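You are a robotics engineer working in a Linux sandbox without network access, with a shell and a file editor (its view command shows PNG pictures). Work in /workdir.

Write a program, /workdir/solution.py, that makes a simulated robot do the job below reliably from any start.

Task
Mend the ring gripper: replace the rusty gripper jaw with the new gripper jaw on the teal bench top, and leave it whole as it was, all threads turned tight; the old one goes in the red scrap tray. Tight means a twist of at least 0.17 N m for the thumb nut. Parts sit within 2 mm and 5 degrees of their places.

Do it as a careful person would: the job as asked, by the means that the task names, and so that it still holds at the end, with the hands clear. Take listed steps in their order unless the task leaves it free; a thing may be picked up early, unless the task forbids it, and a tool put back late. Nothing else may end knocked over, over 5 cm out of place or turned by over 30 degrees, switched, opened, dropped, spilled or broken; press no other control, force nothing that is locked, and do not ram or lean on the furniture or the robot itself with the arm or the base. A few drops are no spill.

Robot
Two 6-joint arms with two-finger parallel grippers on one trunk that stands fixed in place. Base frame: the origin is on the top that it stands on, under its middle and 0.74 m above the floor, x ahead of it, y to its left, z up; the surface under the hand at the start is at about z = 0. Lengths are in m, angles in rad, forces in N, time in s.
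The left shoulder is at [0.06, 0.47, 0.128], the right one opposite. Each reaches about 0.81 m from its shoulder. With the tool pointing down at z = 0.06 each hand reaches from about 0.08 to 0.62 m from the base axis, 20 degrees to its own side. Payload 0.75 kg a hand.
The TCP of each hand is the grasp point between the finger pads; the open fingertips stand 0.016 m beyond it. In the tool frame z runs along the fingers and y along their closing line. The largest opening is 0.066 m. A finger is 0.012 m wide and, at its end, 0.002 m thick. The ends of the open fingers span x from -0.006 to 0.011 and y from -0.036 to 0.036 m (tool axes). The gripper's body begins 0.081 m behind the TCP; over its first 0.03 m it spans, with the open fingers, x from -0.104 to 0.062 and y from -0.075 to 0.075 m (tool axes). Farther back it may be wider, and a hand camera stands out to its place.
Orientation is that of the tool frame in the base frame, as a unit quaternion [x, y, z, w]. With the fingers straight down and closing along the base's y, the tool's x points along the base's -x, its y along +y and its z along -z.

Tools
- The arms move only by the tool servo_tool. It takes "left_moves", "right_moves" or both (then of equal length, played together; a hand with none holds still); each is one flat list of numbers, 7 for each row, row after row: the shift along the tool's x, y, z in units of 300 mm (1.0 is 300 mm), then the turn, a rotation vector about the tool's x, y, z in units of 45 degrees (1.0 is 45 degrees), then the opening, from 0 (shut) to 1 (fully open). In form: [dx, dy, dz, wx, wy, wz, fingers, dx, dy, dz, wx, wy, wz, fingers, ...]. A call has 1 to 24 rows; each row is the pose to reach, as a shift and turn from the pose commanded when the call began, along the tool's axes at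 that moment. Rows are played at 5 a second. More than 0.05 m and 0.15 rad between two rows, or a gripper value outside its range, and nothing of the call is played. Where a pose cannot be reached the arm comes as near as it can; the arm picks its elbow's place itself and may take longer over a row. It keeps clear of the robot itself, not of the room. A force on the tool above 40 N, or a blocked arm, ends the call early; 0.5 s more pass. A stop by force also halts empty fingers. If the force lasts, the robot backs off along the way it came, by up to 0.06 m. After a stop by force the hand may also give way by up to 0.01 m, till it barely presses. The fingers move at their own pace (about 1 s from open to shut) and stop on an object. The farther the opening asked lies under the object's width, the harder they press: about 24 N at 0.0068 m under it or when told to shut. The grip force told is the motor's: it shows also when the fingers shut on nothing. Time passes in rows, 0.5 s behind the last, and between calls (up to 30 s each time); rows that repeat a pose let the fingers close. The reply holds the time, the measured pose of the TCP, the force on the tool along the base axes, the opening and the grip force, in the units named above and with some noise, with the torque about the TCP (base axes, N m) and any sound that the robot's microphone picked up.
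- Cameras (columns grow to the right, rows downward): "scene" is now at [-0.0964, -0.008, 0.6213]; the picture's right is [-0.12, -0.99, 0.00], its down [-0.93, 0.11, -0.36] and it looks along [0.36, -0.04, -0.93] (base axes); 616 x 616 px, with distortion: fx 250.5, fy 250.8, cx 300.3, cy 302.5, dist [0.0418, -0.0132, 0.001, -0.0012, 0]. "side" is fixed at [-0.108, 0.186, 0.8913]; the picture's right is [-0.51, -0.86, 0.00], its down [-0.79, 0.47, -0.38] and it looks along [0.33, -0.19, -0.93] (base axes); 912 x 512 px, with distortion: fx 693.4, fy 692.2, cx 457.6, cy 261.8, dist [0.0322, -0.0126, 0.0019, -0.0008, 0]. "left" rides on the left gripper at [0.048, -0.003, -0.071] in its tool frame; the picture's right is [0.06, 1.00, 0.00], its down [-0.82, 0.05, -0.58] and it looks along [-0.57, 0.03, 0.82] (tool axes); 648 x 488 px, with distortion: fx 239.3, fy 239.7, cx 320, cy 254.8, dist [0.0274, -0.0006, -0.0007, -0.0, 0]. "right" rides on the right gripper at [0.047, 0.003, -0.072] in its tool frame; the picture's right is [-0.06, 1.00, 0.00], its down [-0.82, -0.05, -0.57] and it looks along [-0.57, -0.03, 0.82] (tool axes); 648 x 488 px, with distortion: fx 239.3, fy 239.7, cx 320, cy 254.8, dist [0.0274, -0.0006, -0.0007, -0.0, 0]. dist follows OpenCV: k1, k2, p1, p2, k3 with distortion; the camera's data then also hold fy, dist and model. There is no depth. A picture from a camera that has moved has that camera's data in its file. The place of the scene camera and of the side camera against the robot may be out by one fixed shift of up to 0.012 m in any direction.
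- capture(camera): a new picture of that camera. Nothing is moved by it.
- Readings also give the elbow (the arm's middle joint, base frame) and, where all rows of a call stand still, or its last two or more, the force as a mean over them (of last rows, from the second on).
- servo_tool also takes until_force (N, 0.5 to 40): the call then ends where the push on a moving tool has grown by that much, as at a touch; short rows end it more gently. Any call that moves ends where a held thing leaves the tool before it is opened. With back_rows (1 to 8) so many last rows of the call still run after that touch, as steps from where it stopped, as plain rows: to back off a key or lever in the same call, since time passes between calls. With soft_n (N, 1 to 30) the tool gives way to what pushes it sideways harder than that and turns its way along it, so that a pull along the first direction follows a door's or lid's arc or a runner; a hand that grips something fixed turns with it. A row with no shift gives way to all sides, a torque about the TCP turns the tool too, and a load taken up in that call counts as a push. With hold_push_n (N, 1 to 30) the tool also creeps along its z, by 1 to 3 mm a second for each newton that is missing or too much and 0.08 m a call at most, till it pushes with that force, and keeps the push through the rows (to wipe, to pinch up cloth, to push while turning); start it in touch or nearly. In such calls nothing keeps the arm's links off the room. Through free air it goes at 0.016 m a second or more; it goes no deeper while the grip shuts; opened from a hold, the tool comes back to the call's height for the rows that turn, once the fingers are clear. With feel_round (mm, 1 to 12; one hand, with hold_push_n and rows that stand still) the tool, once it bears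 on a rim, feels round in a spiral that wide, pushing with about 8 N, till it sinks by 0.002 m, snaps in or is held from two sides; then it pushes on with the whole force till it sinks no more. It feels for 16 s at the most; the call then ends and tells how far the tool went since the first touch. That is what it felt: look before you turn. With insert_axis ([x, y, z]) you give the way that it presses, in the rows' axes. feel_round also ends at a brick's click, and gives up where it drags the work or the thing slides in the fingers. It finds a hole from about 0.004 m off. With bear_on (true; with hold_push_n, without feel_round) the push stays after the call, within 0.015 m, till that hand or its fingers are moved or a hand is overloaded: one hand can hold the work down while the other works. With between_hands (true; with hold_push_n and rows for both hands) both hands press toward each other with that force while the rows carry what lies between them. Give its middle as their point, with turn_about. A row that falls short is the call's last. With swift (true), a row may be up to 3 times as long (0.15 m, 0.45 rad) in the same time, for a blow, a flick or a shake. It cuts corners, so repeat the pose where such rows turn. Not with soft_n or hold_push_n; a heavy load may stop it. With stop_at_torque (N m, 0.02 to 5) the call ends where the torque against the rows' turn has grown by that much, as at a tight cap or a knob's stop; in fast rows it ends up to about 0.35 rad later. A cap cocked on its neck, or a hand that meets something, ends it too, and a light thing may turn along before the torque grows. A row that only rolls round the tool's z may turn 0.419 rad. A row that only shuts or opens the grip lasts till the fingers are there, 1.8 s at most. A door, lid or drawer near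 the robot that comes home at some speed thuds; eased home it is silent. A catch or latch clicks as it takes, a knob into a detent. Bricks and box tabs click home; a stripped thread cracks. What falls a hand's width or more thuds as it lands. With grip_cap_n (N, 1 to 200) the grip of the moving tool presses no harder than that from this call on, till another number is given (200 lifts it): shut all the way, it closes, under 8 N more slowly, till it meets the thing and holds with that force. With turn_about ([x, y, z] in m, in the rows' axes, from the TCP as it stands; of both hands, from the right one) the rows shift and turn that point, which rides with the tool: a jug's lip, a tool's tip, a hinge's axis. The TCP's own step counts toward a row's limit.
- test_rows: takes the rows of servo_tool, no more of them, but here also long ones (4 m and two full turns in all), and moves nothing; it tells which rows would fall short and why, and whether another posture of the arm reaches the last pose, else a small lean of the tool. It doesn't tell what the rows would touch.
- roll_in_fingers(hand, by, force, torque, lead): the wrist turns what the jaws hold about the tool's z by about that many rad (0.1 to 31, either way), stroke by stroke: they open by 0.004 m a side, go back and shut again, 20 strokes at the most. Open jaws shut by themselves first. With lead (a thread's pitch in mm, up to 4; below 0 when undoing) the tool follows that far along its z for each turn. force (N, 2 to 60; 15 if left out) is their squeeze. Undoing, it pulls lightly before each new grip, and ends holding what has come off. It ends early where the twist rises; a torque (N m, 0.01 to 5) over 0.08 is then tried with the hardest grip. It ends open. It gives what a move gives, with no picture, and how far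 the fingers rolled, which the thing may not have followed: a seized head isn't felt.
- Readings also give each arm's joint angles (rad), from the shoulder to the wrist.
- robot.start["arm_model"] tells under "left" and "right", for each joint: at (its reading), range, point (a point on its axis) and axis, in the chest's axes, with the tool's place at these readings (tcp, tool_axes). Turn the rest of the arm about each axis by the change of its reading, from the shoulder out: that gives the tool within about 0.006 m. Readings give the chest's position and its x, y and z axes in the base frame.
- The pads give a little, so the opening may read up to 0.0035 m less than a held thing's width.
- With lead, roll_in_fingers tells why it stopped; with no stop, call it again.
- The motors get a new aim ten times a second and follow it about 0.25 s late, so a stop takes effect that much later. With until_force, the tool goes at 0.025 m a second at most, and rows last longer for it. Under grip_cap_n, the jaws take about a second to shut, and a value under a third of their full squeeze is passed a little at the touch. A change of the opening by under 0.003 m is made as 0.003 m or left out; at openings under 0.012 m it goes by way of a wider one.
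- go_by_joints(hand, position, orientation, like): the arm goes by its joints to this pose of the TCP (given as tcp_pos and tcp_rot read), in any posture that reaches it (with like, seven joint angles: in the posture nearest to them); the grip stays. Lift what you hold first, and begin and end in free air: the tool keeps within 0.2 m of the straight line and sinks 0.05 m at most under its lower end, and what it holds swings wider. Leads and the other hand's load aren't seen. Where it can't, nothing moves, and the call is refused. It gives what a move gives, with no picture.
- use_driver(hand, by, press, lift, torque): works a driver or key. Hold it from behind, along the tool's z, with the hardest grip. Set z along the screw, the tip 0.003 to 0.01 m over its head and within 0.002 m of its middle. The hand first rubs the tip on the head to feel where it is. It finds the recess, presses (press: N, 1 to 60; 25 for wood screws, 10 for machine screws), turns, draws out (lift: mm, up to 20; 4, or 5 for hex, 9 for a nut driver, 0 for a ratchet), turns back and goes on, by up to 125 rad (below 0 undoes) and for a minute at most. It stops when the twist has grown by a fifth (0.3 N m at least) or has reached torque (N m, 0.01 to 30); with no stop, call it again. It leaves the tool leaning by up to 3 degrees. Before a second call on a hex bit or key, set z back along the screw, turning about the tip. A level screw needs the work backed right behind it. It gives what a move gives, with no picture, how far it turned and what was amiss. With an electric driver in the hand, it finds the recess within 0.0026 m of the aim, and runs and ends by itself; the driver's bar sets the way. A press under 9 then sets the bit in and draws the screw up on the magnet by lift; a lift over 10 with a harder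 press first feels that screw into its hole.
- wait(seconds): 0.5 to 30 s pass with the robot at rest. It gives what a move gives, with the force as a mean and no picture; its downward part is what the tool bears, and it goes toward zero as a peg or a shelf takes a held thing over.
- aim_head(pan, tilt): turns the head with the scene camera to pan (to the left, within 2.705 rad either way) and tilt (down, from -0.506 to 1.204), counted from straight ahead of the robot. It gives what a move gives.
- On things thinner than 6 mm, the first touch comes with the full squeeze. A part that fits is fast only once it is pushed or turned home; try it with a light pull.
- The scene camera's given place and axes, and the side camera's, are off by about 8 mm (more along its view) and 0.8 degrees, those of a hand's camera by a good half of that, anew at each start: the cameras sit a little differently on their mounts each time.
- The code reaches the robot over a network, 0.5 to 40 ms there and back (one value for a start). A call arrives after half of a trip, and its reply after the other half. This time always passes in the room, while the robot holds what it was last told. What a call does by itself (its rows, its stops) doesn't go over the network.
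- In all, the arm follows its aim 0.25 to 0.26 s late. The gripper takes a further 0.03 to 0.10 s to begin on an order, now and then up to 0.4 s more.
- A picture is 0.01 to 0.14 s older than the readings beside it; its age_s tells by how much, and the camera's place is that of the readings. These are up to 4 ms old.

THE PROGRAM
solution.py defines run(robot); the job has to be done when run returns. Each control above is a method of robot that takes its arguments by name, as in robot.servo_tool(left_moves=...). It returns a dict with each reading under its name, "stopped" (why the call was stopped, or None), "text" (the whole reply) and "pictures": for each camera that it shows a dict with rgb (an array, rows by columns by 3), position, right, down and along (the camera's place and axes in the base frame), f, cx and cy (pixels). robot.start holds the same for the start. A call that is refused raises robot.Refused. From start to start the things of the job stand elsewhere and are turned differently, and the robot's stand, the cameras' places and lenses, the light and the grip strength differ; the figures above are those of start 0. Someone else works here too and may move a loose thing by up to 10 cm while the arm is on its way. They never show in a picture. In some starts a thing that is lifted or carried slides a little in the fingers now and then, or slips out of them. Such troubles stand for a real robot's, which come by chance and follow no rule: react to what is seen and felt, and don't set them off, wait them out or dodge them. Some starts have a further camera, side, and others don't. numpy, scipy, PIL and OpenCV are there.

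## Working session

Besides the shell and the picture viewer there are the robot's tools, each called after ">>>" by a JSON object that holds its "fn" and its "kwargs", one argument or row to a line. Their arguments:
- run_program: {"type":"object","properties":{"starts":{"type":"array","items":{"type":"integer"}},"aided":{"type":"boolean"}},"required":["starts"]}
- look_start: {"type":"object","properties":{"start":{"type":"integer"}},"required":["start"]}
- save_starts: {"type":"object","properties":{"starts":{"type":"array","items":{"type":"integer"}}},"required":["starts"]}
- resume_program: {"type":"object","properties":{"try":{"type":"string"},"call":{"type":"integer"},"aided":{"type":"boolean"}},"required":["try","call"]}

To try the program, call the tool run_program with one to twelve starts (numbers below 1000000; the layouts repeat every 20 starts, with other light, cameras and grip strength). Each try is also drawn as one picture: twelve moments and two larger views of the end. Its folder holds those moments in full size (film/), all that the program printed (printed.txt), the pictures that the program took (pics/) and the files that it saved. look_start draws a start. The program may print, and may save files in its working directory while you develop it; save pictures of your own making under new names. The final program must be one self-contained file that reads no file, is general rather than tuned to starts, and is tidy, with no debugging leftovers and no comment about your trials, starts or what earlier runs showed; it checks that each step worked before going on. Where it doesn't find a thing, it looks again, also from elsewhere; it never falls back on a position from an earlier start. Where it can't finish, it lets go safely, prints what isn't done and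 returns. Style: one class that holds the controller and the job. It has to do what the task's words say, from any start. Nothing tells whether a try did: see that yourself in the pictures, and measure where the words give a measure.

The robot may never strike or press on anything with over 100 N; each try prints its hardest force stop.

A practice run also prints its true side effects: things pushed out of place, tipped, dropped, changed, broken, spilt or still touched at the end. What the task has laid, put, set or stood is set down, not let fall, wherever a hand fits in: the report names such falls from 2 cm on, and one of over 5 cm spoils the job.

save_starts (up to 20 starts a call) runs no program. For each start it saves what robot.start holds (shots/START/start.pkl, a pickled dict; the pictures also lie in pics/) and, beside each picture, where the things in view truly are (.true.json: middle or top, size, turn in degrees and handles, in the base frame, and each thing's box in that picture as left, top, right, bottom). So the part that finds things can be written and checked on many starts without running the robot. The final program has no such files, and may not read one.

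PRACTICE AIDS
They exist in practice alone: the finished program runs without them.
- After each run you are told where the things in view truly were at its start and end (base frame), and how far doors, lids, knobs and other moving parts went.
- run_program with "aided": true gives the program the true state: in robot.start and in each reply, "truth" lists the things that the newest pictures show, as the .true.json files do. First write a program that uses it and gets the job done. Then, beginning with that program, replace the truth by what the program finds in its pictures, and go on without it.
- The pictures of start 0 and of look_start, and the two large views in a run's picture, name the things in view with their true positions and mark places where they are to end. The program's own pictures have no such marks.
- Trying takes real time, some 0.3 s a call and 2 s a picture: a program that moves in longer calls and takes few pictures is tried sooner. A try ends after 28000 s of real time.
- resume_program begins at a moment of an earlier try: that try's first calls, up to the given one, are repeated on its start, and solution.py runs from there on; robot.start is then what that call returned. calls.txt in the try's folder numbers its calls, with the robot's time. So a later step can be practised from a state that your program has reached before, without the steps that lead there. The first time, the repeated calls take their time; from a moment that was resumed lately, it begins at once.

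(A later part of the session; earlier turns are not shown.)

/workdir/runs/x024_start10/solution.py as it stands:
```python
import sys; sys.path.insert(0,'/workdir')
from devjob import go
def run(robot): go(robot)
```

View /workdir/v/end047.png

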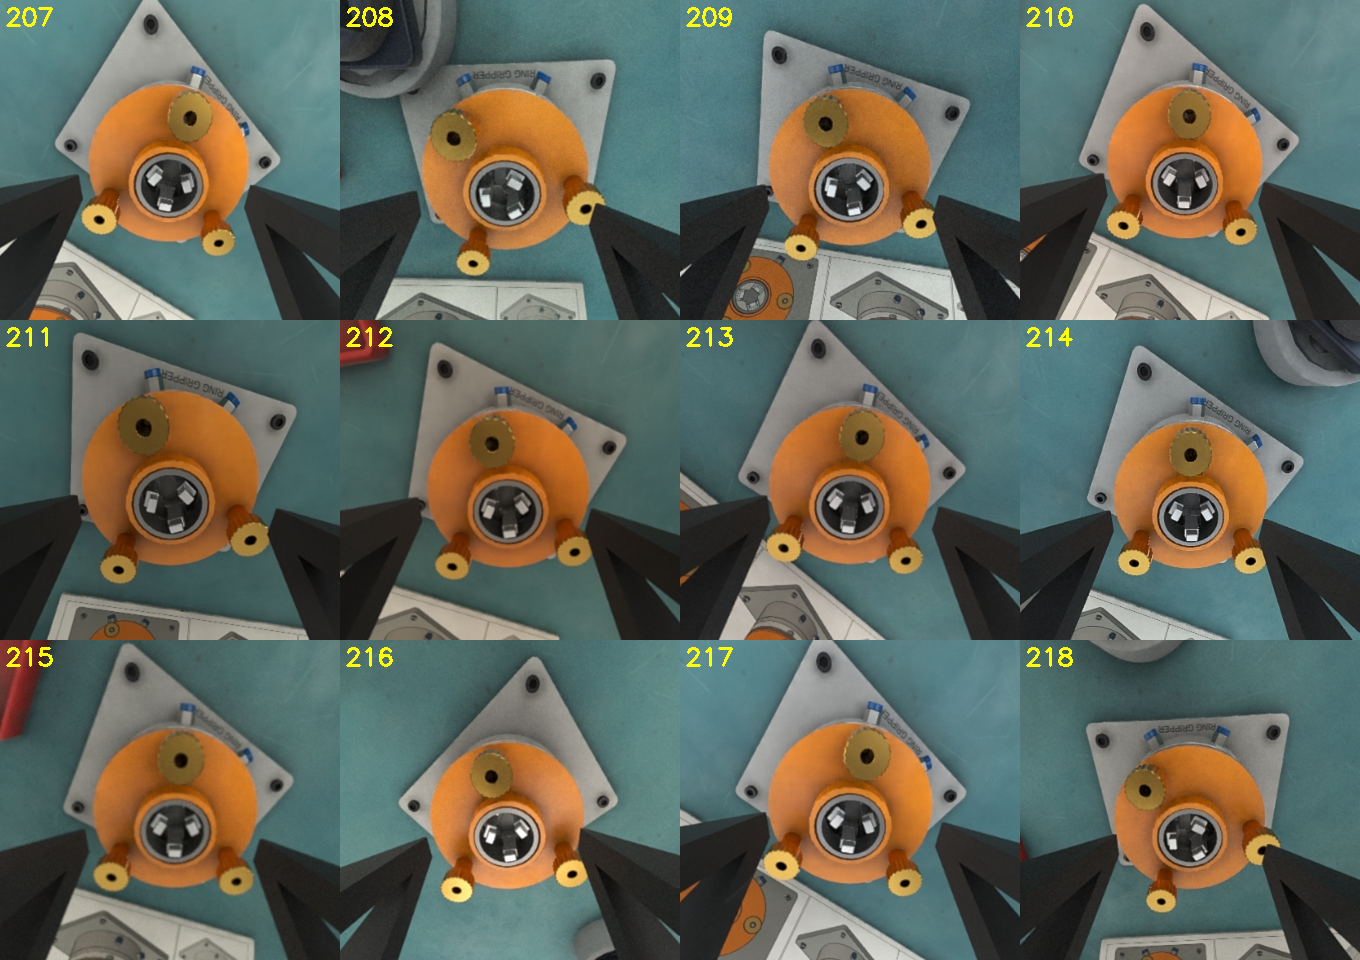

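View /workdir/runs/047_start209/film.png

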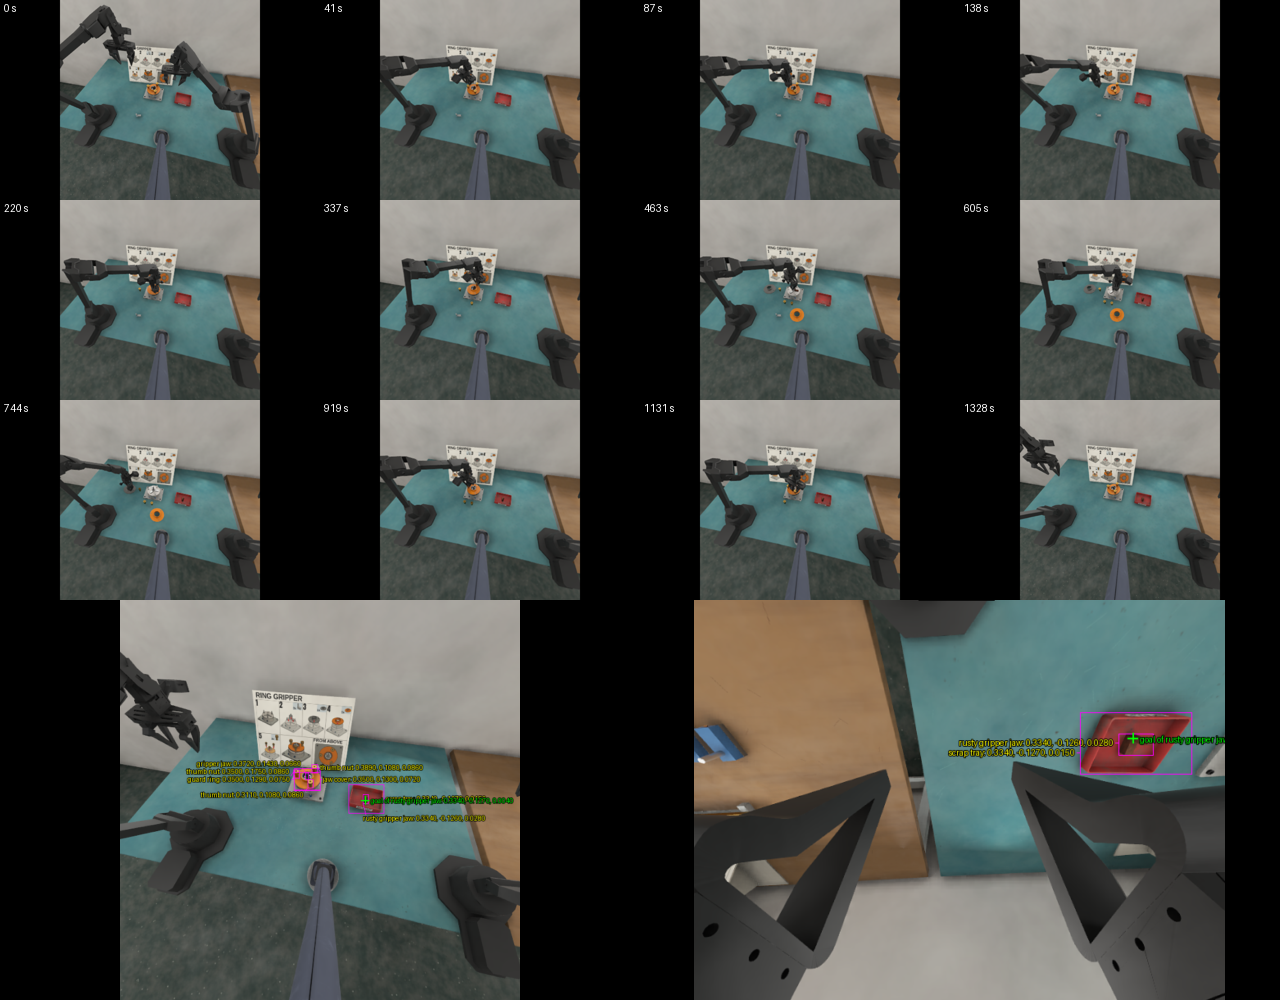

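```bash
cd /workdir && md5sum solution.py job.py final_047.py && cat devjob.py && cat nt2.py && cat es.py && ls
```

```text
be307ffc0160d536bd9cb064bfabf670  solution.py
be307ffc0160d536bd9cb064bfabf670  job.py
be307ffc0160d536bd9cb064bfabf670  final_047.py
"""dev wrapper: trace, checkpoints, truth"""
import job, pickle, time, functools, traceback
from job import *
from dev import Log
np.set_printoptions(suppress=True,precision=1,linewidth=220)
KINDS=dict(TRAY=TRAY,RING=RING,COVER=COVER,NUT=NUT,JAW=JAW)
def g6(a,b):
    g=gap(a,b); return np.r_[g[:3]*1e3,np.degrees(g[3:])]
def fmt(a):
    if hasattr(a,'name'): return a.name
    if hasattr(a,'hand'): return a.hand
    if isinstance(a,np.ndarray) and a.shape==(4,4): return str(a[:3,3]*1e3)
    if isinstance(a,(float,np.floating)): return f'{a:.4g}'
    if isinstance(a,(bool,np.bool_,int,str)) or a is None: return str(a)
    if isinstance(a,np.ndarray) and a.shape==(3,): return str(a*1e3)
    return '.'
TRACED='make_room check_jaws out_of_place check_seat sits prepare take_off find_rust scrap fit check_whole finish unscrew screw_on start_thread tighten wrist_span reach_nut comes_off bring fetch put_aside set_down leave insert line_up survey find visit discover follow calibrate travel land stand_up'.split()
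class Dev(RingGripperRepair):
    skip_until=None; stop_at=None; depth=0
    def say(self,*a):
        self.tr.write(f'{self.robot.n:4d} {self.last["time_s"]:6.1f} '+' '*self.depth+' '.join(str(x) for x in a)+'\n');self.tr.flush()
    def read(self,reply):
        self.last=reply
        for l in reply['text'].split('\n'):
            if l.startswith(('heard','stopped in')) or 'out of reach' in l or 'fall short' in l:
                if 'torque grew' not in l: self.say('!!',l[:170])
        return super().read(reply)
    def rel(self,pose): return g6(self.fixture,pose)
    def truth_of(self,part):
        T=self.truth or []
        names={'NUT':['thumb nut'],'RING':['guard ring'],'COVER':['jaw cover'],'TRAY':['scrap tray'],'JAW':['rusty gripper jaw'] if part.tint=='rust' else ['gripper jaw']}
        k=[k for k,v in KINDS.items() if v is part.kind][0]
        T=[t for t in T if t['name'] in names[k]]
        if not T or part.pose is None or self.centre is None: return ''
        mid=centre_of(part.kind.form,part.pose)-self.fixture[:3,3]
        t=min(T,key=lambda t:norm(np.array(t['centre'])-self.centre-mid))
        return f"true-est {(np.array(t['centre'])-self.centre-mid)*1e3} yaw {t['yaw']} tilt {t['tilt']}/{np.degrees(tilt_of(part.pose)):.0f}"
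    def look(self):
        t0=self.tool();self.fits_seen=[]
        v=super().look()
        self.truth=self.robot.last.get('truth')
        a=self.arm;s=f'look#{self.npic} loc={v.located}'
        if self.fits_seen: f=self.fits_seen[-1];s+=f' {f.share:.2f}/{f.count}'
        s+=f' corr {g6(t0,self.tool())}'
        if a.load:
            p=a.load;s+=f'\n{"":14}{" "*self.depth}load {self.load_fit} held {p.held[:3,3]*1e3} tilt {np.degrees(p.held[:2,2])}'
            if p.seat is not None and norm(gap(self.fixture@p.seat,p.pose)[:2])<.02: s+=f' to seat {g6(self.fixture@p.seat,p.pose)}'
            s+=' '+self.truth_of(p)
        self.say(s)
        self.robot.mark('look',dict(n=self.npic,pose=v.pose,tool=self.tool(),opening=a.opening,hand=a.hand,fixture=self.fixture,things=[(t.name,t.state,t.pose,t.seat) for t in self.things],furniture=[p for f,p in self.furniture]))
        self.npic+=1
        return v
    def watch_load(self,view):
        super().watch_load(view);f=max(self.fits_seen,key=merit);self.load_fit=f'{f.share:.2f}/{f.count}x{len(self.fits_seen)}';self.fits_seen=[]
    def accept(self,view,fit,part):
        before=part.pose;ok=super().accept(view,fit,part)
        self.say('accept',part.name,ok,f'{fit.share:.2f}/{fit.count}',g6(before,fit.pose) if before is not None and fit.pose is not None else '','at',self.rel(fit.pose) if fit.pose is not None else '',self.truth_of(part) if ok else '')
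        return ok
    def grip(self,part,hold,*a):
        if part.state not in('threaded','home'): self.say('grip rank',hold.rank,'lean',round(np.degrees(np.arccos(-self.tool()[2,2]))),self.arm.hand,self.arm.angles.round(2))
        super().grip(part,hold,*a)
    def roll(self,angle,*a,**o):
        r=super().roll(angle,*a,**o)
        if self.shut():
            nut=min(self.nuts,key=lambda n:norm((self.fixture@n.seat)[:2,3]-self.tool()[:2,3]))
            self.say(f'roll {angle:.2f} tq',r[self.arm.hand+'_wrist_torque'][2],'w',self.arm.opening,'stop' if r['stopped'] else '','tool',(self.tool()[:3,3]-(self.fixture@nut.seat)[:3,3])*1e3)
        return r
    def dip(self,angles,depth):
        super().dip(angles,depth);a=self.arm
        self.say(f'dip {depth*1e3:.1f} moved',g6(true_tool(a,angles),self.tool())[:3],'F',np.array(self.last[a.hand+'_contact_force']),'sag',(a.sag*1e3).round(),'fr',round(a.friction[1]*1e3))
    def attempt(self,name,step,**k):
        if self.skip_until:
            if name!=self.skip_until: return True
            self.skip_until=None
        if name==self.stop_at: raise SystemExit
        self.save(name);self.say('==',name);t=time.time();n=self.robot.n
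        ok=super().attempt(name,step,**k);self.say(f'== {ok} {self.robot.n-n} calls {time.time()-t:.0f} s');return ok
    hazard=None; fuse=None
    def play(self,aims,pace=30*MM,**o):
        a=self.arm
        if not(self.hazard and a.load and a.grip==0): return super().play(aims,pace,**o)
        if self.fuse is None: self.fuse=self.rng.exponential(self.hazard)
        t=self.last['time_s'];marks=[forward(a,x)[0] for x in [a.aim]+list(aims)]
        need=.5+.2*sum(1+int(max(norm(gap(p,q)[:3])/pace,norm(gap(p,q)[3:])/.135)) for p,q in zip(marks,marks[1:]))
        if need<self.fuse:
            r=super().play(aims,pace,**o);self.fuse-=self.last['time_s']-t;return r
        k=self.fuse/need*len(aims);i=int(k);self.fuse=None;pts=[a.aim]+list(aims)
        super().play(list(aims[:i])+[pts[i]+(pts[i+1]-pts[i])*(k-i)],pace)
        self.drop()
    def drop(self):
        a=self.arm;p=a.load;self.say('INJECT',p.name,'at',self.rel(p.pose));a.load=None
        self.set_fingers(a.opening+4*MM);self.robot.wait(seconds=.5);self.set_fingers(0);p.state,p.fallen='lost',True
        raise Trouble(f'the {p.name} slipped out of the fingers (injected)')
    def save(self,name):
        st={k:v for k,v in vars(self).items() if k not in('robot','tr','last','skip_until','stop_at','fits_seen','hazard','fuse','rng')}
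        kinds=[[k for k,v in KINDS.items() if v is t.kind][0] for t in self.things]
        pickle.dump((self.robot.n,st,kinds),open(f'ck_{self.robot.n}.pkl','wb'))
        open('cks.txt','a').write(f'{self.robot.n} {name}\n')
def traced(name):
    fn=getattr(RingGripperRepair,name)
    def call(self,*a,**k):
        self.say('>',name,*[fmt(x) for x in a]);self.depth+=1
        try:
            r=fn(self,*a,**k)
            if r is not None and name in('sits','tighten','wrist_span','reach_nut','comes_off','land'): self.say('<',np.degrees(r) if name=='wrist_span' else fmt(r),f'{self.fits_seen[-1].share:.2f}/{self.fits_seen[-1].count}' if name=='sits' else '')
            return r
        except Exception as e:
            if not getattr(e,'said',0):
                self.say('TROUBLE',repr(e));e.said=1
                if not isinstance(e,(Trouble,SystemExit)): traceback.print_exc()
            raise
        finally: self.depth-=1
    return call
for n in TRACED:
    if hasattr(RingGripperRepair,n): setattr(Dev,n,traced(n))
class Rob(Log):
    def __getattr__(s,name):
        f=Log.__getattr__(s,name)
        def call(**kw):
            s.last=f(**kw);return s.last
        return call
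_fit=job.fit_pose
def make(robot,resume=None,stop_at=None,cls=Dev,hazard=None,seed=0,begin=None):
    j=cls.__new__(cls);j.tr=open('trace.txt','w');j.robot=R=Rob(robot);R.last=robot.start;j.last=robot.start;j.fits_seen=[];j.stop_at=stop_at
    def fit(*a,**k):
        f=_fit(*a,**k);j.fits_seen.append(f);return f
    job.fit_pose=fit
    j.hazard=hazard;j.rng=np.random.default_rng(seed+int(abs(robot.start['left_tcp_pos'][0])*1e4))
    if resume:
        run,call=resume
        R.n,st,kinds=pickle.load(open(f'/workdir/runs/{run}/ck_{call}.pkl','rb'));vars(j).update(st);j.depth=0
        for t,k in zip(j.things,kinds):
            t.kind=KINDS[k]
            for a,b in dict(hold=None,fallen=False,misses=0,seen=True,gripped=None,decoys=[]).items(): vars(t).setdefault(a,b)
            if t.hold: vars(t.hold).setdefault('slack',3*MM)
        j.skip_until=[l.split(' ',1)[1].strip() for l in open(f'/workdir/runs/{run}/cks.txt') if l.startswith(f'{call} ')][-1]
        j.skip_until=begin or j.skip_until
    else:
        j.npic=0;j.truth=None;j.centre=None
        for t in robot.start.get('truth') or []:
            if t['name']=='guard ring': j.centre=np.r_[t['centre'][:2],0]
        j.__init__(R)
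    return j
def go(robot,**k):
    j=make(robot,**k)
    try: j.run()
    except SystemExit: j.save(j.stop_at)
    except Exception: traceback.print_exc()
import sys,numpy as np,glob
from dev import load
for d in sorted(sum([glob.glob(f'runs/{r}*') for r in sys.argv[1:]],[])):
    L=load(d);H={}
    T0=[t for t in L[0][2]['truth'] if t['name']=='thumb nut']
    for kind,a,b,c in L:
        if kind!='capture' or not b.get('truth'): continue
        for t in b['truth']:
            if t['name']=='thumb nut' and .08<t['centre'][2]<.1:
                for i,s in enumerate(T0):
                    if np.linalg.norm(np.subtract(s['centre'],t['centre'])[:2])<.004: H.setdefault(i,[]).append((round(t['centre'][2]*1e3),t['yaw']))
    out=[]
    for i,h in H.items():
        up=[x for x in h if x[0]>=91]
        if up: out.append(f"{up[-1]}->{h[-1]} d={(h[-1][1]-up[-1][1]+180)%360-180:.0f}")
    print(d[5:],*out,sep=' | ')
import re,glob,sys,numpy as np
np.set_printoptions(suppress=True,precision=2,linewidth=220)
for r in sorted(sum([glob.glob(f'runs/{x}*') for x in sys.argv[1:]],[])):
    T=open(r+'/trace.txt').read();P=open(r+'/printed.txt').read()
    for i in '123':
        m=re.search(rf'== screw on the thumb nut {i}(.*?)== (True|False)',T,re.S)
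        if not m: continue
        R=[(float(a),float(t),'stop' in s) for a,t,s in re.findall(r'roll (\S+) tq (\S+) w \S+ (stop|) ?tool',m.group(1))]
        free=[t for a,t,s in R if a<-2 and not s][:5]
        k=[j for j,(a,t,s) in enumerate(R) if a==-.8]
        edge=[R[j][1] for j in k if j+1<len(R) and R[j+1][0]!=-.4]
        push=[t for a,t,s in R if a==-.4]
        if edge or '-a' in sys.argv: print(r[5:],i,'SLIP' if f'nut {i} below' in P else 'ok  ','free',np.array(free),'push',np.array(push).max(),'edge',np.sort(edge)[::-1][:6],len(edge))
__pycache__
an1.py
an10.py
an11.py
an12.py
an13.py
an14.py
an15.py
an16.py
an17.py
an18.py
an19.py
an2.py
an20.py
an21.py
an22.py
an23.py
an24.py
an25.py
an26.py
an27.py
an28.py
an29.py
an3.py
an30.py
an31.py
an32.py
an33.py
an34.py
an4.py
an5.py
an6.py
an7.py
an8.py
an9.py
band.pkl
base.py
build.sh
calls.py
cb.py
ck.py
co.py
core.py
core_v1.py
db.py
dbg.py
dbv.py
dev.py
devjob.py
drift.py
e1.py
e2.py
e3.py
ed.py
es.py
fb.py
final_047.py
fing.pkl
fitgeo.py
g2.py
geo.py
hb.py
hb2.py
hb3.py
hb4.py
hs.py
hv.py
hw.py
ins.py
job.py
job_v025.py
job_v029.py
job_v036.py
job_v044.py
job_v046.py
kin.pkl
layouts.txt
lf.py
mb.py
mkbench.py
mkfirst.py
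mock.py
mont.py
moved.py
nt.py
nt2.py
ny.py
ov.py
part1.py
part1_v036.py
part1_v044.py
part2.py
part2_v022.py
part2_v024.py
part2_v025.py
part2_v029.py
part2_v036.py
part2_v044.py
part3.py
part3_v044.py
part4.py
part4_v022.py
part4_v024.py
part4_v025.py
part4_v029.py
part4_v036.py
part4_v044.py
pics
replay.pkl
rr.py
runs
sb.py
shots
slides.py
snd.py
solution.py
start0
t110.py
t110b.py
tq.py
tr.sh
tw.py
tx.py
v
vis.py
```

```bash
cd /workdir && grep -n "def " solution.py
```

```text
61:def frame(place=(0, 0, 0), turn=(0, 0, 0)):
68:def standing(x, y, z=0.0, yaw=0.0):
72:def pointing_down(place, yaw):
77:def turn_of(pose):
86:def yaw_of(pose):
90:def heading(tool):
95:def tilt_of(pose):
99:def wrapped(angle, period=TURN):
103:def gap(pose, goal):
108:def nudged(pose, step):
114:def lifted(pose, height):
118:def tipped(pose, tilt):
124:def placed(pose, points):
128:def lever(pivot, point):
135:def spread(shift, turn, axes=SAME):
142:def circle(x, y, z, radius, count, dark=0):
149:def line(start, end, count, dark=0):
155:def rectangle(x0, x1, y0, y1, z, pitch, margin):
165:def box_edges(x0, x1, y0, y1, z0, z1):
170:def shape(edges, tubes=(), boxes=(), rounds=()):
183:def outline(form, eye):
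198:def hidden(points, eye, form, skin=0.25 * MM):
216:def distance_to(form, points):
227:def body_shape():
237:def flange_shape(thickness, height, collar, bore):
244:def nut_shape():
250:def jaw_shape():
255:def tray_shape():
260:def centre_of(form, pose):
264:def grounded(form, pose):
269:def grips(x, height, ahead, yaws, width, opening):
275:def pinches(point, yaws, leans, width, sideways=0):
283:def snatches(form, pose):
294:def rests(form, turns, step=360):
300:def tolerances(aside, up, tilt, yaw):
304:def thing(name, what, tint, seat=None):
323:def flange_kind(form, height, width, opening, catches):
354:def make_view(picture):
365:def pixels(view, points):
376:def on_level(view, spots, height):
383:def in_sight(view, points, margin=3):
392:def shown(view, mask, points):
399:def colours_of(view):
410:def tinted(view, tint):
415:def covered(view, solids, grow=0):
426:def patches(view, mask, area, height):
441:def visible_edges(view, parts, pose, blockers=()):
460:def find_edges(view, edges, reach):
480:def fit_pose(view, parts, guess, doubt, blockers=(), reaches=(5, 3, 2, 2), start=None):
501:def best_shift(view, edges, reach, border=60):
516:def slid_onto(view, edges, shift):
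523:def best_fit(view, parts, guesses, doubt, blockers, reach, keep=4):
536:def search_widely(view, parts, guess, doubt, blockers):
547:def match_holes(view, form, fit, doubt, blockers, span):
554:def merit(fit):
558:def better(fit, rival, margin):
562:def finger_corners(opening, side):
566:def finger_shape(opening):
576:def mask_fingers(view, tool, opening):
588:def find_mast(view):
597:def find_leaflet(view, known):
620:def forward(arm, angles):
633:def inverse(arm, goal, angles):
646:def true_tool(arm, angles):
651:def angles_for(arm, goal, spare=0.03):
668:def straight_path(arm, angles, goal):
684:def slope_at(arm, point=(0, 0, 0)):
691:def fine_step(arm, miss, tolerance, point):
704:def fell_short(reply):
708:def hand_balls(opening, load=None):
715:def room(tool, balls, solids):
720:def raised(tool, balls, level):
728:    def __init__(self, robot):
748:    def run(self):
762:    def attempt(self, name, step, tries=16):
772:    def prepare(self):
779:    def take_off(self, part):
790:    def find_rust(self):
801:    def scrap(self):
819:    def in_tray(self, part):
823:    def fit(self, part):
833:    def check_seat(self, view, part):
845:    def sits(self, view, part):
850:    def out_of_place(self, parts):
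858:    def check_jaws(self):
868:    def check_whole(self):
872:    def finish(self):
878:    def unscrew(self, nut):
902:    def screw_on(self, nut):
923:    def start_thread(self, nut, first, last):
934:    def tighten(self, nut, first, last):
943:    def wrench(self, nut, first, last, way, torque):
968:    def wrist_span(self, nut):
978:    def over_nut(self, nut, yaw, ahead):
981:    def reach_nut(self, nut, yaw):
997:    def grip_nut(self, nut, yaw, ahead=1 * MM, opening=0):
1006:    def comes_off(self, nut, effort=1):
1019:    def bring(self, part, goals):
1032:    def well_held(self, part):
1040:    def gripping(self, part, pose, hold):
1045:    def ways(self, part, holds, poses, margin):
1058:    def fetch(self, part, wanted=()):
1085:    def make_room(self, part):
1087:        def free(one):
1090:        def distance(one):
1101:    def choose_way(self, part, wanted):
1103:        def order(way):
1116:    def grip(self, part, hold, opening=0):
1124:    def take(self, part, tool):
1129:    def lift(self):
1133:    def put_aside(self, part, wanted=()):
1147:    def resting_poses(self, part, takers, margin):
1156:    def laid(self, part, yaw):
1162:    def can_retake(self, part, pose, wanted, margin):
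1170:    def set_down(self, goal):
1175:    def leave(self, part, state='loose'):
1182:    def insert(self, part, seat):
1203:    def line_up(self, goal):
1214:    def before_landing(self, goal, height):
1221:    def survey(self):
1249:    def scene_view(self):
1254:    def free_places(self, space, arms):
1269:    def find(self, part):
1271:        def places():
1290:    def rule_out(self, part):
1296:    def viewpoint(self, place, facing=None):
1311:    def visit(self, place, facing=None):
1321:    def sightings(self, view, part):
1328:    def discover(self, view, part):
1351:    def follow(self, view, part):
1359:    def refine(self, view, part, fit, yaw_span):
1376:    def doubt_about(self, pose, shift, yaw):
1381:    def may_be(self, view, part, pose):
1393:    def accept(self, view, fit, part):
1402:    def confirm(self, view, part):
1413:    def assembly(self):
1416:    def solids(self, without=None):
1420:    def level(self):
1424:    def access(self, arm, tool, balls, part, joint_margin=0.1):
1436:    def over_seat(self, part, pose, distance):
1441:    def parking(self):
1445:    def make_arm(self, hand):
1462:    def read(self, reply):
1475:    def tool(self):
1478:    def use(self, arm):
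1486:    def calibrate(self):
1503:    def look(self):
1518:    def find_mount(self, view):
1528:    def watch_load(self, view):
1550:    def locate(self, view):
1580:    def travel(self, goal):
1603:    def routes(self, goal):
1619:    def go(self, goal, pace=30 * MM):
1625:    def lower(self, goal):
1636:    def trim(self, goal, tolerance, point=(0, 0, 0), tries=4):
1646:    def dip(self, angles, depth):
1652:    def land(self, most):
1662:    def roll(self, angle, pace=0.401, **options):
1671:    def let_go(self, opening):
1678:    def shut(self):
1681:    def loosen_empty_hand(self):
1685:    def set_fingers(self, opening):
1691:    def run_joints(self, path, pace=30 * MM):
1709:    def check_arrival(self, goal):
1717:    def play(self, aims, pace=30 * MM, **options):
1740:    def check_reply(self, reply):
1750:def run(robot):
```

```bash
cd /workdir && sed -n 1,60p solution.py && sed -n 725,1020p solution.py
```

```text
"""Replaces the rusty jaw of the ring gripper.

All places are reckoned in a frame that is tied to the ring gripper as the scene camera first sees it. The
hand cameras measure the arms' errors against it, and every part is measured by fitting its edges.
"""
import itertools
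from functools import partial
from types import SimpleNamespace as Record

import cv2
import numpy as np
from numpy.linalg import inv, norm

MM, DEG, TURN = 0.001, np.pi / 180, 2 * np.pi
HANDS = ('left', 'right')
SAME = np.eye(4)
NO_FIT = Record(pose=None, share=0.0, count=0)
Trouble = RuntimeError                                      # raised where a step of the job has not worked

# ---- The robot ------------------------------------------------------------------------------
JOINTS = [0, 1, 3, 4, 5, 6]                                 # the readings that belong to real joints
FRICTION = np.array([2, 19, 7.0, 1.5, 3.5, 6.0]) * 1e-3     # lag of a moving joint behind its aim
SAG = np.array([12, 32, 22, 30, 18, 22]) * 1e-3             # most that a joint hangs below its aim
JERK = np.array([1.3, 3, 2.5, 1.5, 2, 2.5]) * 1e-3          # scatter of a joint's small steps
FULL_OPENING, REACH = 66 * MM, (180 * MM, 560 * MM)
FINGER = np.array([[9.1, 0.19, 15.5], [-0.89, -0.11, 14.74],        # corners of a finger's outline:
                   [15.34, 17.73, -20], [-15.8, 3.99, -25]]) * MM   # two at the tip, two farther up
FINGER_TIPS = np.array([4, 0, 9]) * MM                      # the point that a pinch holds, in the tool's frame
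FINGER_BALLS = np.array([(x, radius, z, radius) for z, radius, back, front in (
    (14, 1.5, 0.5, 7.5), (9, 2.2, -1, 8), (4, 3, -2, 8), (-3, 4.5, -3, 8), (-12, 7, -4, 7), (-28, 12, -4, 4),
    (-50, 17, -3, 3)) for x in np.linspace(back, front, 3)]) * MM
HAND_BALLS = np.array([[0, 55, -88, 28], [0, -55, -88, 28], [0, 0, -90, 30], [45, 0, -80, 20], [-45, 0, -125, 26],
                       [-82, 12, -120, 28], [-82, -12, -120, 28], [0, 0, -150, 40], [0, 0, -200, 45]]) * MM

# ---- The ring gripper, in its own frame -----------------------------------------------------
STUDS = [45 * MM * np.array([np.cos(a), np.sin(a)]) for a in np.radians([90, 210, 330])]
SLOTS = np.radians([30, 150, 270])
JAW_RADIUS, JAW_SEAT, COVER_SEAT, RING_SEAT, NUT_SEAT = 25.5 * MM, 42 * MM, 60 * MM, 65 * MM, 69 * MM
PITCH, THREAD = 1 * MM, 6 * MM
TRAY_FLOOR = 4 * MM

# ---- Ways of working ------------------------------------------------------------------------
MARGIN, OVERHEAD, HOVER = 8 * MM, 15 * MM, 50 * MM          # room kept beside things, over them, and before a grip
LEAN, SLANT = 56 * DEG, 22 * DEG                            # most that the fingers, and their closing line, may tilt
CLEAR, GIVE = 2.5 * MM, 0.010                               # height before a landing; the shoulder's lag at a touch
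BENCH_GRID = np.stack(np.meshgrid(np.arange(-20, 60), np.arange(-60, 60), 0), -1)[:, :, 0] * 10 * MM
NUT_GRIP, NUT_OPENING = 104 * MM, 32 * MM                   # height of the tool at a nut; the fingers between strokes
SNATCH = 400                                                # rank of the holds that are the last resort
SEATING_TORQUE, TIGHT_TORQUE = 0.10, 0.21                   # a nut is on its seat; it is tight, with some to spare
WRIST_DRAG, TORQUE_NOISE = 0.04, 0.07                       # what friction adds to a torque reading; most it scatters
SQUEEZE = 10 * MM                                           # an opening that grips a nut fully but cannot spit it out

# ---- Colours, as bounds on log(red / green), log(green / blue) and brightness against the bench's
TINTS = dict(teal=((-1.0, -0.2), (-0.35, 0.3), (0.2, 9)), orange=((0.3, 1.0), (0.55, 2.5), (0.35, 9)),
             red=((0.55, 2.0), (-0.4, 0.35), (0.15, 9)), brass=((-0.6, 0.4), (0.4, 2.5), (0.15, 9)),
             rust=((0.2, 0.8), (0.1, 0.7), (0.1, 0.9)), steel=((-0.17, 0.17), (-0.2, 0.2), (0.65, 9)))
PURITY = dict(brass=0.25, rust=0.4, red=0.1, orange=0.08, steel=0.05)   # least share of a thing that shows its colour


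# ---- Poses ----------------------------------------------------------------------------------
class RingGripperRepair:
    """The controller of both arms and the job they do."""

    def __init__(self, robot):
        self.robot = robot
        self.arms = [self.make_arm(hand) for hand in HANDS]
        self.read(robot.start)
        for arm in self.arms:
            arm.aim = arm.angles
        self.fixture, self.scene_mount, self.bench = SAME, SAME, None
        self.furniture = MAST + [(SHOULDER, standing(*arm.points[0, :2])) for arm in self.arms]
        self.nuts = [thing(f'thumb nut {i}', NUT, 'brass', standing(*stud, NUT_SEAT))
                     for i, stud in enumerate(STUDS, 1)]
        self.ring = thing('guard ring', RING, 'orange', standing(0, 0, RING_SEAT))
        self.cover = thing('jaw cover', COVER, 'steel', standing(0, 0, COVER_SEAT))
        self.jaws = [thing('jaw', JAW, 'steel', standing(0, 0, JAW_SEAT, slot) @ frame((JAW_RADIUS, 0, 0)))
                     for slot in SLOTS]
        self.rusty_jaw, self.new_jaw = None, thing('new jaw', JAW, 'steel')
        self.tray = thing('scrap tray', TRAY, 'red')
        self.things = [*self.nuts, self.ring, self.cover, *self.jaws, self.new_jaw, self.tray]

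    # ---- The job --------------------------------------------------------------------------------
    def run(self):
        steps = [('find the ring gripper', self.prepare), ('find the new jaw', partial(self.find, self.new_jaw))]
        steps += [(f'take off the {part.name}', partial(self.take_off, part))
                  for part in (*self.nuts, self.ring, self.cover)]
        steps += [('find the rusty jaw', self.find_rust), ('put the rusty jaw in the tray', self.scrap)]
        steps += [('fit the new jaw', partial(self.fit, self.new_jaw)), ('check the jaws', self.check_jaws)]
        steps += [(f'fit the {part.name}', partial(self.fit, part)) for part in (self.cover, self.ring)]
        steps += [(f'screw on the {nut.name}', partial(self.screw_on, nut)) for nut in self.nuts]
        steps += [('check the ring gripper', self.check_whole)]
        while steps and self.attempt(*steps[0]):
            steps.pop(0)
        self.attempt('get the hands clear', self.finish)
        print('Not done: ' + '; '.join(name for name, _ in steps) if steps else 'The ring gripper is mended.')

    def attempt(self, name, step, tries=16):
        for _ in range(tries):
            try:
                self.loosen_empty_hand()
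                step()
                return True
            except Exception as trouble:
                print(f'Trying to {name}: {trouble}')
        return False

    def prepare(self):
        for self.arm in self.arms:
            self.go(self.parking())
        self.survey()
        self.arm = min(self.arms, key=lambda arm: norm(arm.points[0, :2] - self.fixture[:2, 3]))
        self.use(self.arm)

    def take_off(self, part):
        if part.state == 'lost':
            self.find(part)
        if part.kind is NUT and part.state in ('home', 'threaded'):
            self.unscrew(part)
        propped_up = part.kind.holes and tilt_of(part.pose) > 4 * DEG
        if part.state != 'held' and (propped_up or centre_of(part.kind.form, part.pose)[2] > 45 * MM):
            self.fetch(part)
        if part.state == 'held':
            self.put_aside(part)

    def find_rust(self):
        for yaw in (None, 0, 120 * DEG, -120 * DEG):
            view = self.visit(self.fixture[:3, 3] + (0, 0, COVER_SEAT), yaw)
            redness = [np.median(colours_of(view)[covered(view, [(JAW.form, jaw.pose)]), 0]) for jaw in self.jaws]
            if view.located and max(redness) > sorted(redness)[1] + 0.12:
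                self.rusty_jaw = self.jaws[int(np.argmax(redness))]
                self.rusty_jaw.name, self.rusty_jaw.tint = 'rusty jaw', 'rust'
                self.new_jaw.seat = self.rusty_jaw.seat
                return
        raise Trouble('no jaw looks rustier than the others')

    def scrap(self):
        jaw, tray = self.rusty_jaw, self.tray
        for part in (tray, jaw):
            if part.state == 'lost':
                self.find(part)
        if not self.in_tray(jaw) or jaw.fallen and self.ways(jaw, JAW.grips + JAW.pinches, [jaw.pose], 1 * MM):
            goal = self.bring(jaw, [standing(*placed(tray.pose, (x * MM, 0, 0))[:2], TRAY_FLOOR, yaw)
                                    for x in (0, 25, -25) for yaw in np.arange(8) * TURN / 8])
            self.travel(lifted(goal, HOVER) @ inv(jaw.held))
            self.confirm(self.look(), tray)
            self.set_down(goal)
            self.confirm(self.leave(jaw), jaw)
        view = self.visit(tray.pose[:3, 3])
        self.confirm(view, tray)
        self.confirm(view, jaw)
        if not self.in_tray(jaw):
            raise Trouble('the rusty jaw is not in the tray')

    def in_tray(self, part):
        place = placed(inv(self.tray.pose), centre_of(part.kind.form, part.pose))
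        return part.state == 'loose' and (np.abs(place) < np.array([60, 45, 36]) * MM).all()

    def fit(self, part):
        seat = self.fixture @ part.seat
        self.bring(part, [seat])
        self.insert(part, seat)
        self.set_down(seat)
        self.look()
        if part.pose[2, 3] > seat[2, 3] + 3.5 * MM:
            raise Trouble(f'the {part.name} sticks above its seat')
        self.check_seat(self.leave(part), part)

    def check_seat(self, view, part):
        """Goes by the majority of three views, from different sides, on whether a part sits in its place."""
        seat, votes = self.fixture @ part.seat, [self.sits(view, part)]
        for yaw in heading(self.tool()) + np.radians([90, -90]):
            if len(votes) < 2 or votes[0] != votes[1]:
                view = self.visit(seat[:3, 3], yaw)
                votes.append(self.sits(view, part))
        if not votes[-1]:
            self.confirm(view, part)
            raise Trouble(f'the {part.name} does not sit in its place')
        part.state, part.pose = 'home', seat

    def sits(self, view, part):
        fit = fit_pose(view, [(part.kind.form, SAME)], self.fixture @ part.seat, np.diag(part.kind.play ** 2),
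                       self.solids(part), (3, 2, 2))
        return view.located and fit.share > 0.6 and fit.count > 15

    def out_of_place(self, parts):
        """Those of the parts that are not seen in their seats from any side."""
        for yaw in heading(self.tool()) + np.radians([0, 120, -120]):
            if parts:
                view = self.visit(self.fixture[:3, 3] + (0, 0, parts[0].seat[2, 3] + 20 * MM), yaw)
                parts = [part for part in parts if not self.sits(view, part)]
        return parts

    def check_jaws(self):
        """Puts back any jaw that was knocked out of its slot while another one was handled."""
        jaws = [jaw for jaw in (*self.jaws, self.new_jaw) if jaw is not self.rusty_jaw]
        for jaw in jaws:
            if jaw.state != 'home':
                self.fit(jaw)
        for jaw in self.out_of_place(jaws)[:1]:
            jaw.state = 'lost'
            raise Trouble('a jaw is not in its slot')

    def check_whole(self):
        for part in self.out_of_place([*self.nuts, self.ring])[:1]:
            raise Trouble(f'the {part.name} is not seen in its place')

    def finish(self):
        if self.arm.load:
            self.put_aside(self.arm.load)
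        self.travel(self.parking())

    # ---- Nuts -----------------------------------------------------------------------------------
    def unscrew(self, nut):
        """Turns a nut off, stroke by stroke, and ends holding it."""
        first, last = self.wrist_span(nut)
        left = THREAD - self.reach_nut(nut, first)
        if left > 3 * PITCH:
            if all(self.wrench(nut, first, last, 1, SEATING_TORQUE)):
                raise Trouble(f'the {nut.name} does not come loose')
            left -= 0.3 * PITCH
        for _ in range(40):
            stroke = last - first
            if left > 0.6 * stroke * PITCH / TURN:
                stroke = min(stroke, left / PITCH * TURN - stroke / 2)
            self.grip_nut(nut, first)
            self.roll(stroke)
            left -= stroke / TURN * PITCH
            nut.pose = lifted(self.fixture @ nut.seat, min(THREAD - left, THREAD))
            if left < 2 * PITCH and self.comes_off(nut, 1 + max(-left / PITCH, 0) / 2):
                self.lift()
                return
            self.let_go(NUT_OPENING)
            if left < -2 * PITCH:
                break
        raise Trouble(f'the {nut.name} does not come off')

    def screw_on(self, nut):
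        if nut.state != 'threaded':
            self.bring(nut, [self.fixture @ nut.seat @ standing(0, 0, 0, yaw) for yaw in np.arange(12) * TURN / 12])
        first, last = self.wrist_span(nut)
        if nut.state == 'held':
            self.start_thread(nut, first, last)
            left = THREAD - (last - first) / TURN * PITCH
        else:
            left = self.reach_nut(nut, last) - 0.6 * MM
        while left > -3 * PITCH:
            stroke = min(last - first, max(left, 0) / PITCH * TURN + 1.7)
            self.grip_nut(nut, last)
            met_seat = self.roll(-stroke, stop_at_torque=SEATING_TORQUE)['stopped']
            self.let_go(NUT_OPENING)
            left -= stroke / TURN * PITCH
            nut.pose = lifted(self.fixture @ nut.seat, max(left, 0))
            if (met_seat or left < -1.5 * PITCH) and self.tighten(nut, first, last):
                nut.pose = self.fixture @ nut.seat
                return self.check_seat(self.leave(nut, 'threaded'), nut)
        raise Trouble(f'the {nut.name} does not get tight')

    def start_thread(self, nut, first, last):
        """Sets the held nut on its stud and turns it till a light pull no longer lifts it."""
        self.insert(nut, standing(*(self.fixture @ nut.seat)[:3, 3], last - heading(inv(nut.held))))
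        self.roll(first - last)
        if self.comes_off(nut):
            self.lift()
            self.put_aside(nut)
            raise Trouble(f'the thread of the {nut.name} did not take')
        self.let_go(NUT_OPENING)
        nut.state = 'threaded'

    def tighten(self, nut, first, last):
        """Twists a nut to the full torque, or as hard as the fingers can; tells whether it has met its seat."""
        if not next(self.wrench(nut, first, last, -1, SEATING_TORQUE)):
            return False
        nut.twists = []
        if not any(self.wrench(nut, first, last, -1, TIGHT_TORQUE)):
            print(f'The {nut.name} is as tight as the fingers can turn it: about {sorted(nut.twists)[-3]:.2f} N m.')
        return True

    def wrench(self, nut, first, last, way, torque):
        """Yields, time and again, whether a twist at a nut rises to torque; slow twists measure, quick ones work.

        The wrist swings back at a stop, so each slow twist ends with a push that has none. As the pads' edges bite
        better than their flats, the quick strokes move toward these till the nut begins to slide out.
        The hand faces along the line from the shoulder, in which the arm gives way least.
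        """
        x, y = (self.fixture @ nut.seat)[:2, 3] - self.arm.points[0, :2]
        middle, ahead = (first + last) / 2, 2 * MM
        yaw = np.clip(middle + wrapped(np.arctan2(y, x) - middle, np.pi), first + 0.6, last - 0.6)
        for strokes in (0, 0, 2, 3, 4, 4, 4, 5):
            for _ in range(strokes):
                self.grip_nut(nut, yaw - 0.4 * way, ahead, SQUEEZE)
                nut.twists.append(abs(self.roll(0.8 * way)[self.arm.hand + '_wrist_torque'][2]) - WRIST_DRAG)
                slid_out = self.arm.opening < nut.hold.width - 0.6 * MM
                ahead = max(ahead + (1.2 if slid_out else -0.8) * MM, -3 * MM)
                self.set_fingers(NUT_OPENING)
                if nut.twists[-1] > torque + TORQUE_NOISE:
                    yield True
            self.grip_nut(nut, yaw - 0.6 * way, 2 * MM, SQUEEZE)
            reached = self.roll(0.8 * way, 0.1, stop_at_torque=torque)['stopped']
            self.roll(0.4 * way)
            self.set_fingers(NUT_OPENING)
            yield bool(reached)

    def wrist_span(self, nut):
        """The first and last heading of the longest turn that the hand has room for over a nut's stud."""
        step, balls = TURN / 36, hand_balls(NUT_OPENING)
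        free = [self.access(self.arm, self.over_nut(nut, i * step, 0), balls, nut) > MARGIN for i in range(36)]
        runs = [(len(list(itertools.takewhile(bool, np.roll(free, -i)))), i) for i in range(36)]
        length, start = max(runs)
        if length < 10:
            raise Trouble(f'there is no room to turn the {nut.name}')
        return start * step, (start + length - 1) * step

    def over_nut(self, nut, yaw, ahead):
        return pointing_down(np.r_[(self.fixture @ nut.seat)[:2, 3], NUT_GRIP], yaw) @ frame((-ahead, 0, 0))

    def reach_nut(self, nut, yaw):
        """Brings the open fingers down round a nut on its stud; returns how high it stands over its seat."""
        tool, seat = self.over_nut(nut, yaw, 1 * MM), self.fixture @ nut.seat
        height = np.clip(nut.pose[2, 3] - seat[2, 3], 0, THREAD)
        self.set_fingers(NUT_OPENING)
        self.travel(lifted(tool, 35 * MM))
        self.confirm(self.look(), nut)
        if not self.over_seat(nut, nut.pose, 4 * MM):
            nut.state = 'loose'
            raise Trouble(f'the {nut.name} is not on its stud')
        nut.pose = lifted(seat, height)
        self.lower(tool)
        self.look()
        nut.state = 'threaded'
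        return height

    def grip_nut(self, nut, yaw, ahead=1 * MM, opening=0):
        arm, tool = self.arm, self.over_nut(nut, yaw, ahead)
        angles = angles_for(arm, tool)
        if angles is None:
            raise Trouble(f'the wrist does not reach round the {nut.name}')
        self.roll((angles[5] - arm.angles[5]) * np.sign(slope_at(arm)[5, 5]))
        self.trim(tool, tolerances(0.9, 1.8, 1.2, 4))
        self.grip(nut, NUT.grips[0], opening)

    def comes_off(self, nut, effort=1):
        """Pulls lightly at the gripped nut, and tells whether it follows."""
        before, angles, reach = self.tool(), self.arm.angles, abs(slope_at(self.arm)[2, 1])
        for pull, least in ((2 * GIVE, 0.45 * MM), (3.2 * GIVE, 2 * MM)):
            self.dip(angles, -effort * pull * reach)
            if self.tool()[2, 3] < before[2, 3] + least:
                return False
        if nut.state != 'held':
            nut.pose = lifted(self.fixture @ nut.seat, THREAD)
            self.take(nut, before)
        return True

    # ---- Handling parts -------------------------------------------------------------------------
    def bring(self, part, goals):
        """Gets a part into a hand that can take it to one of the goals, if need be by way of the bench."""
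```

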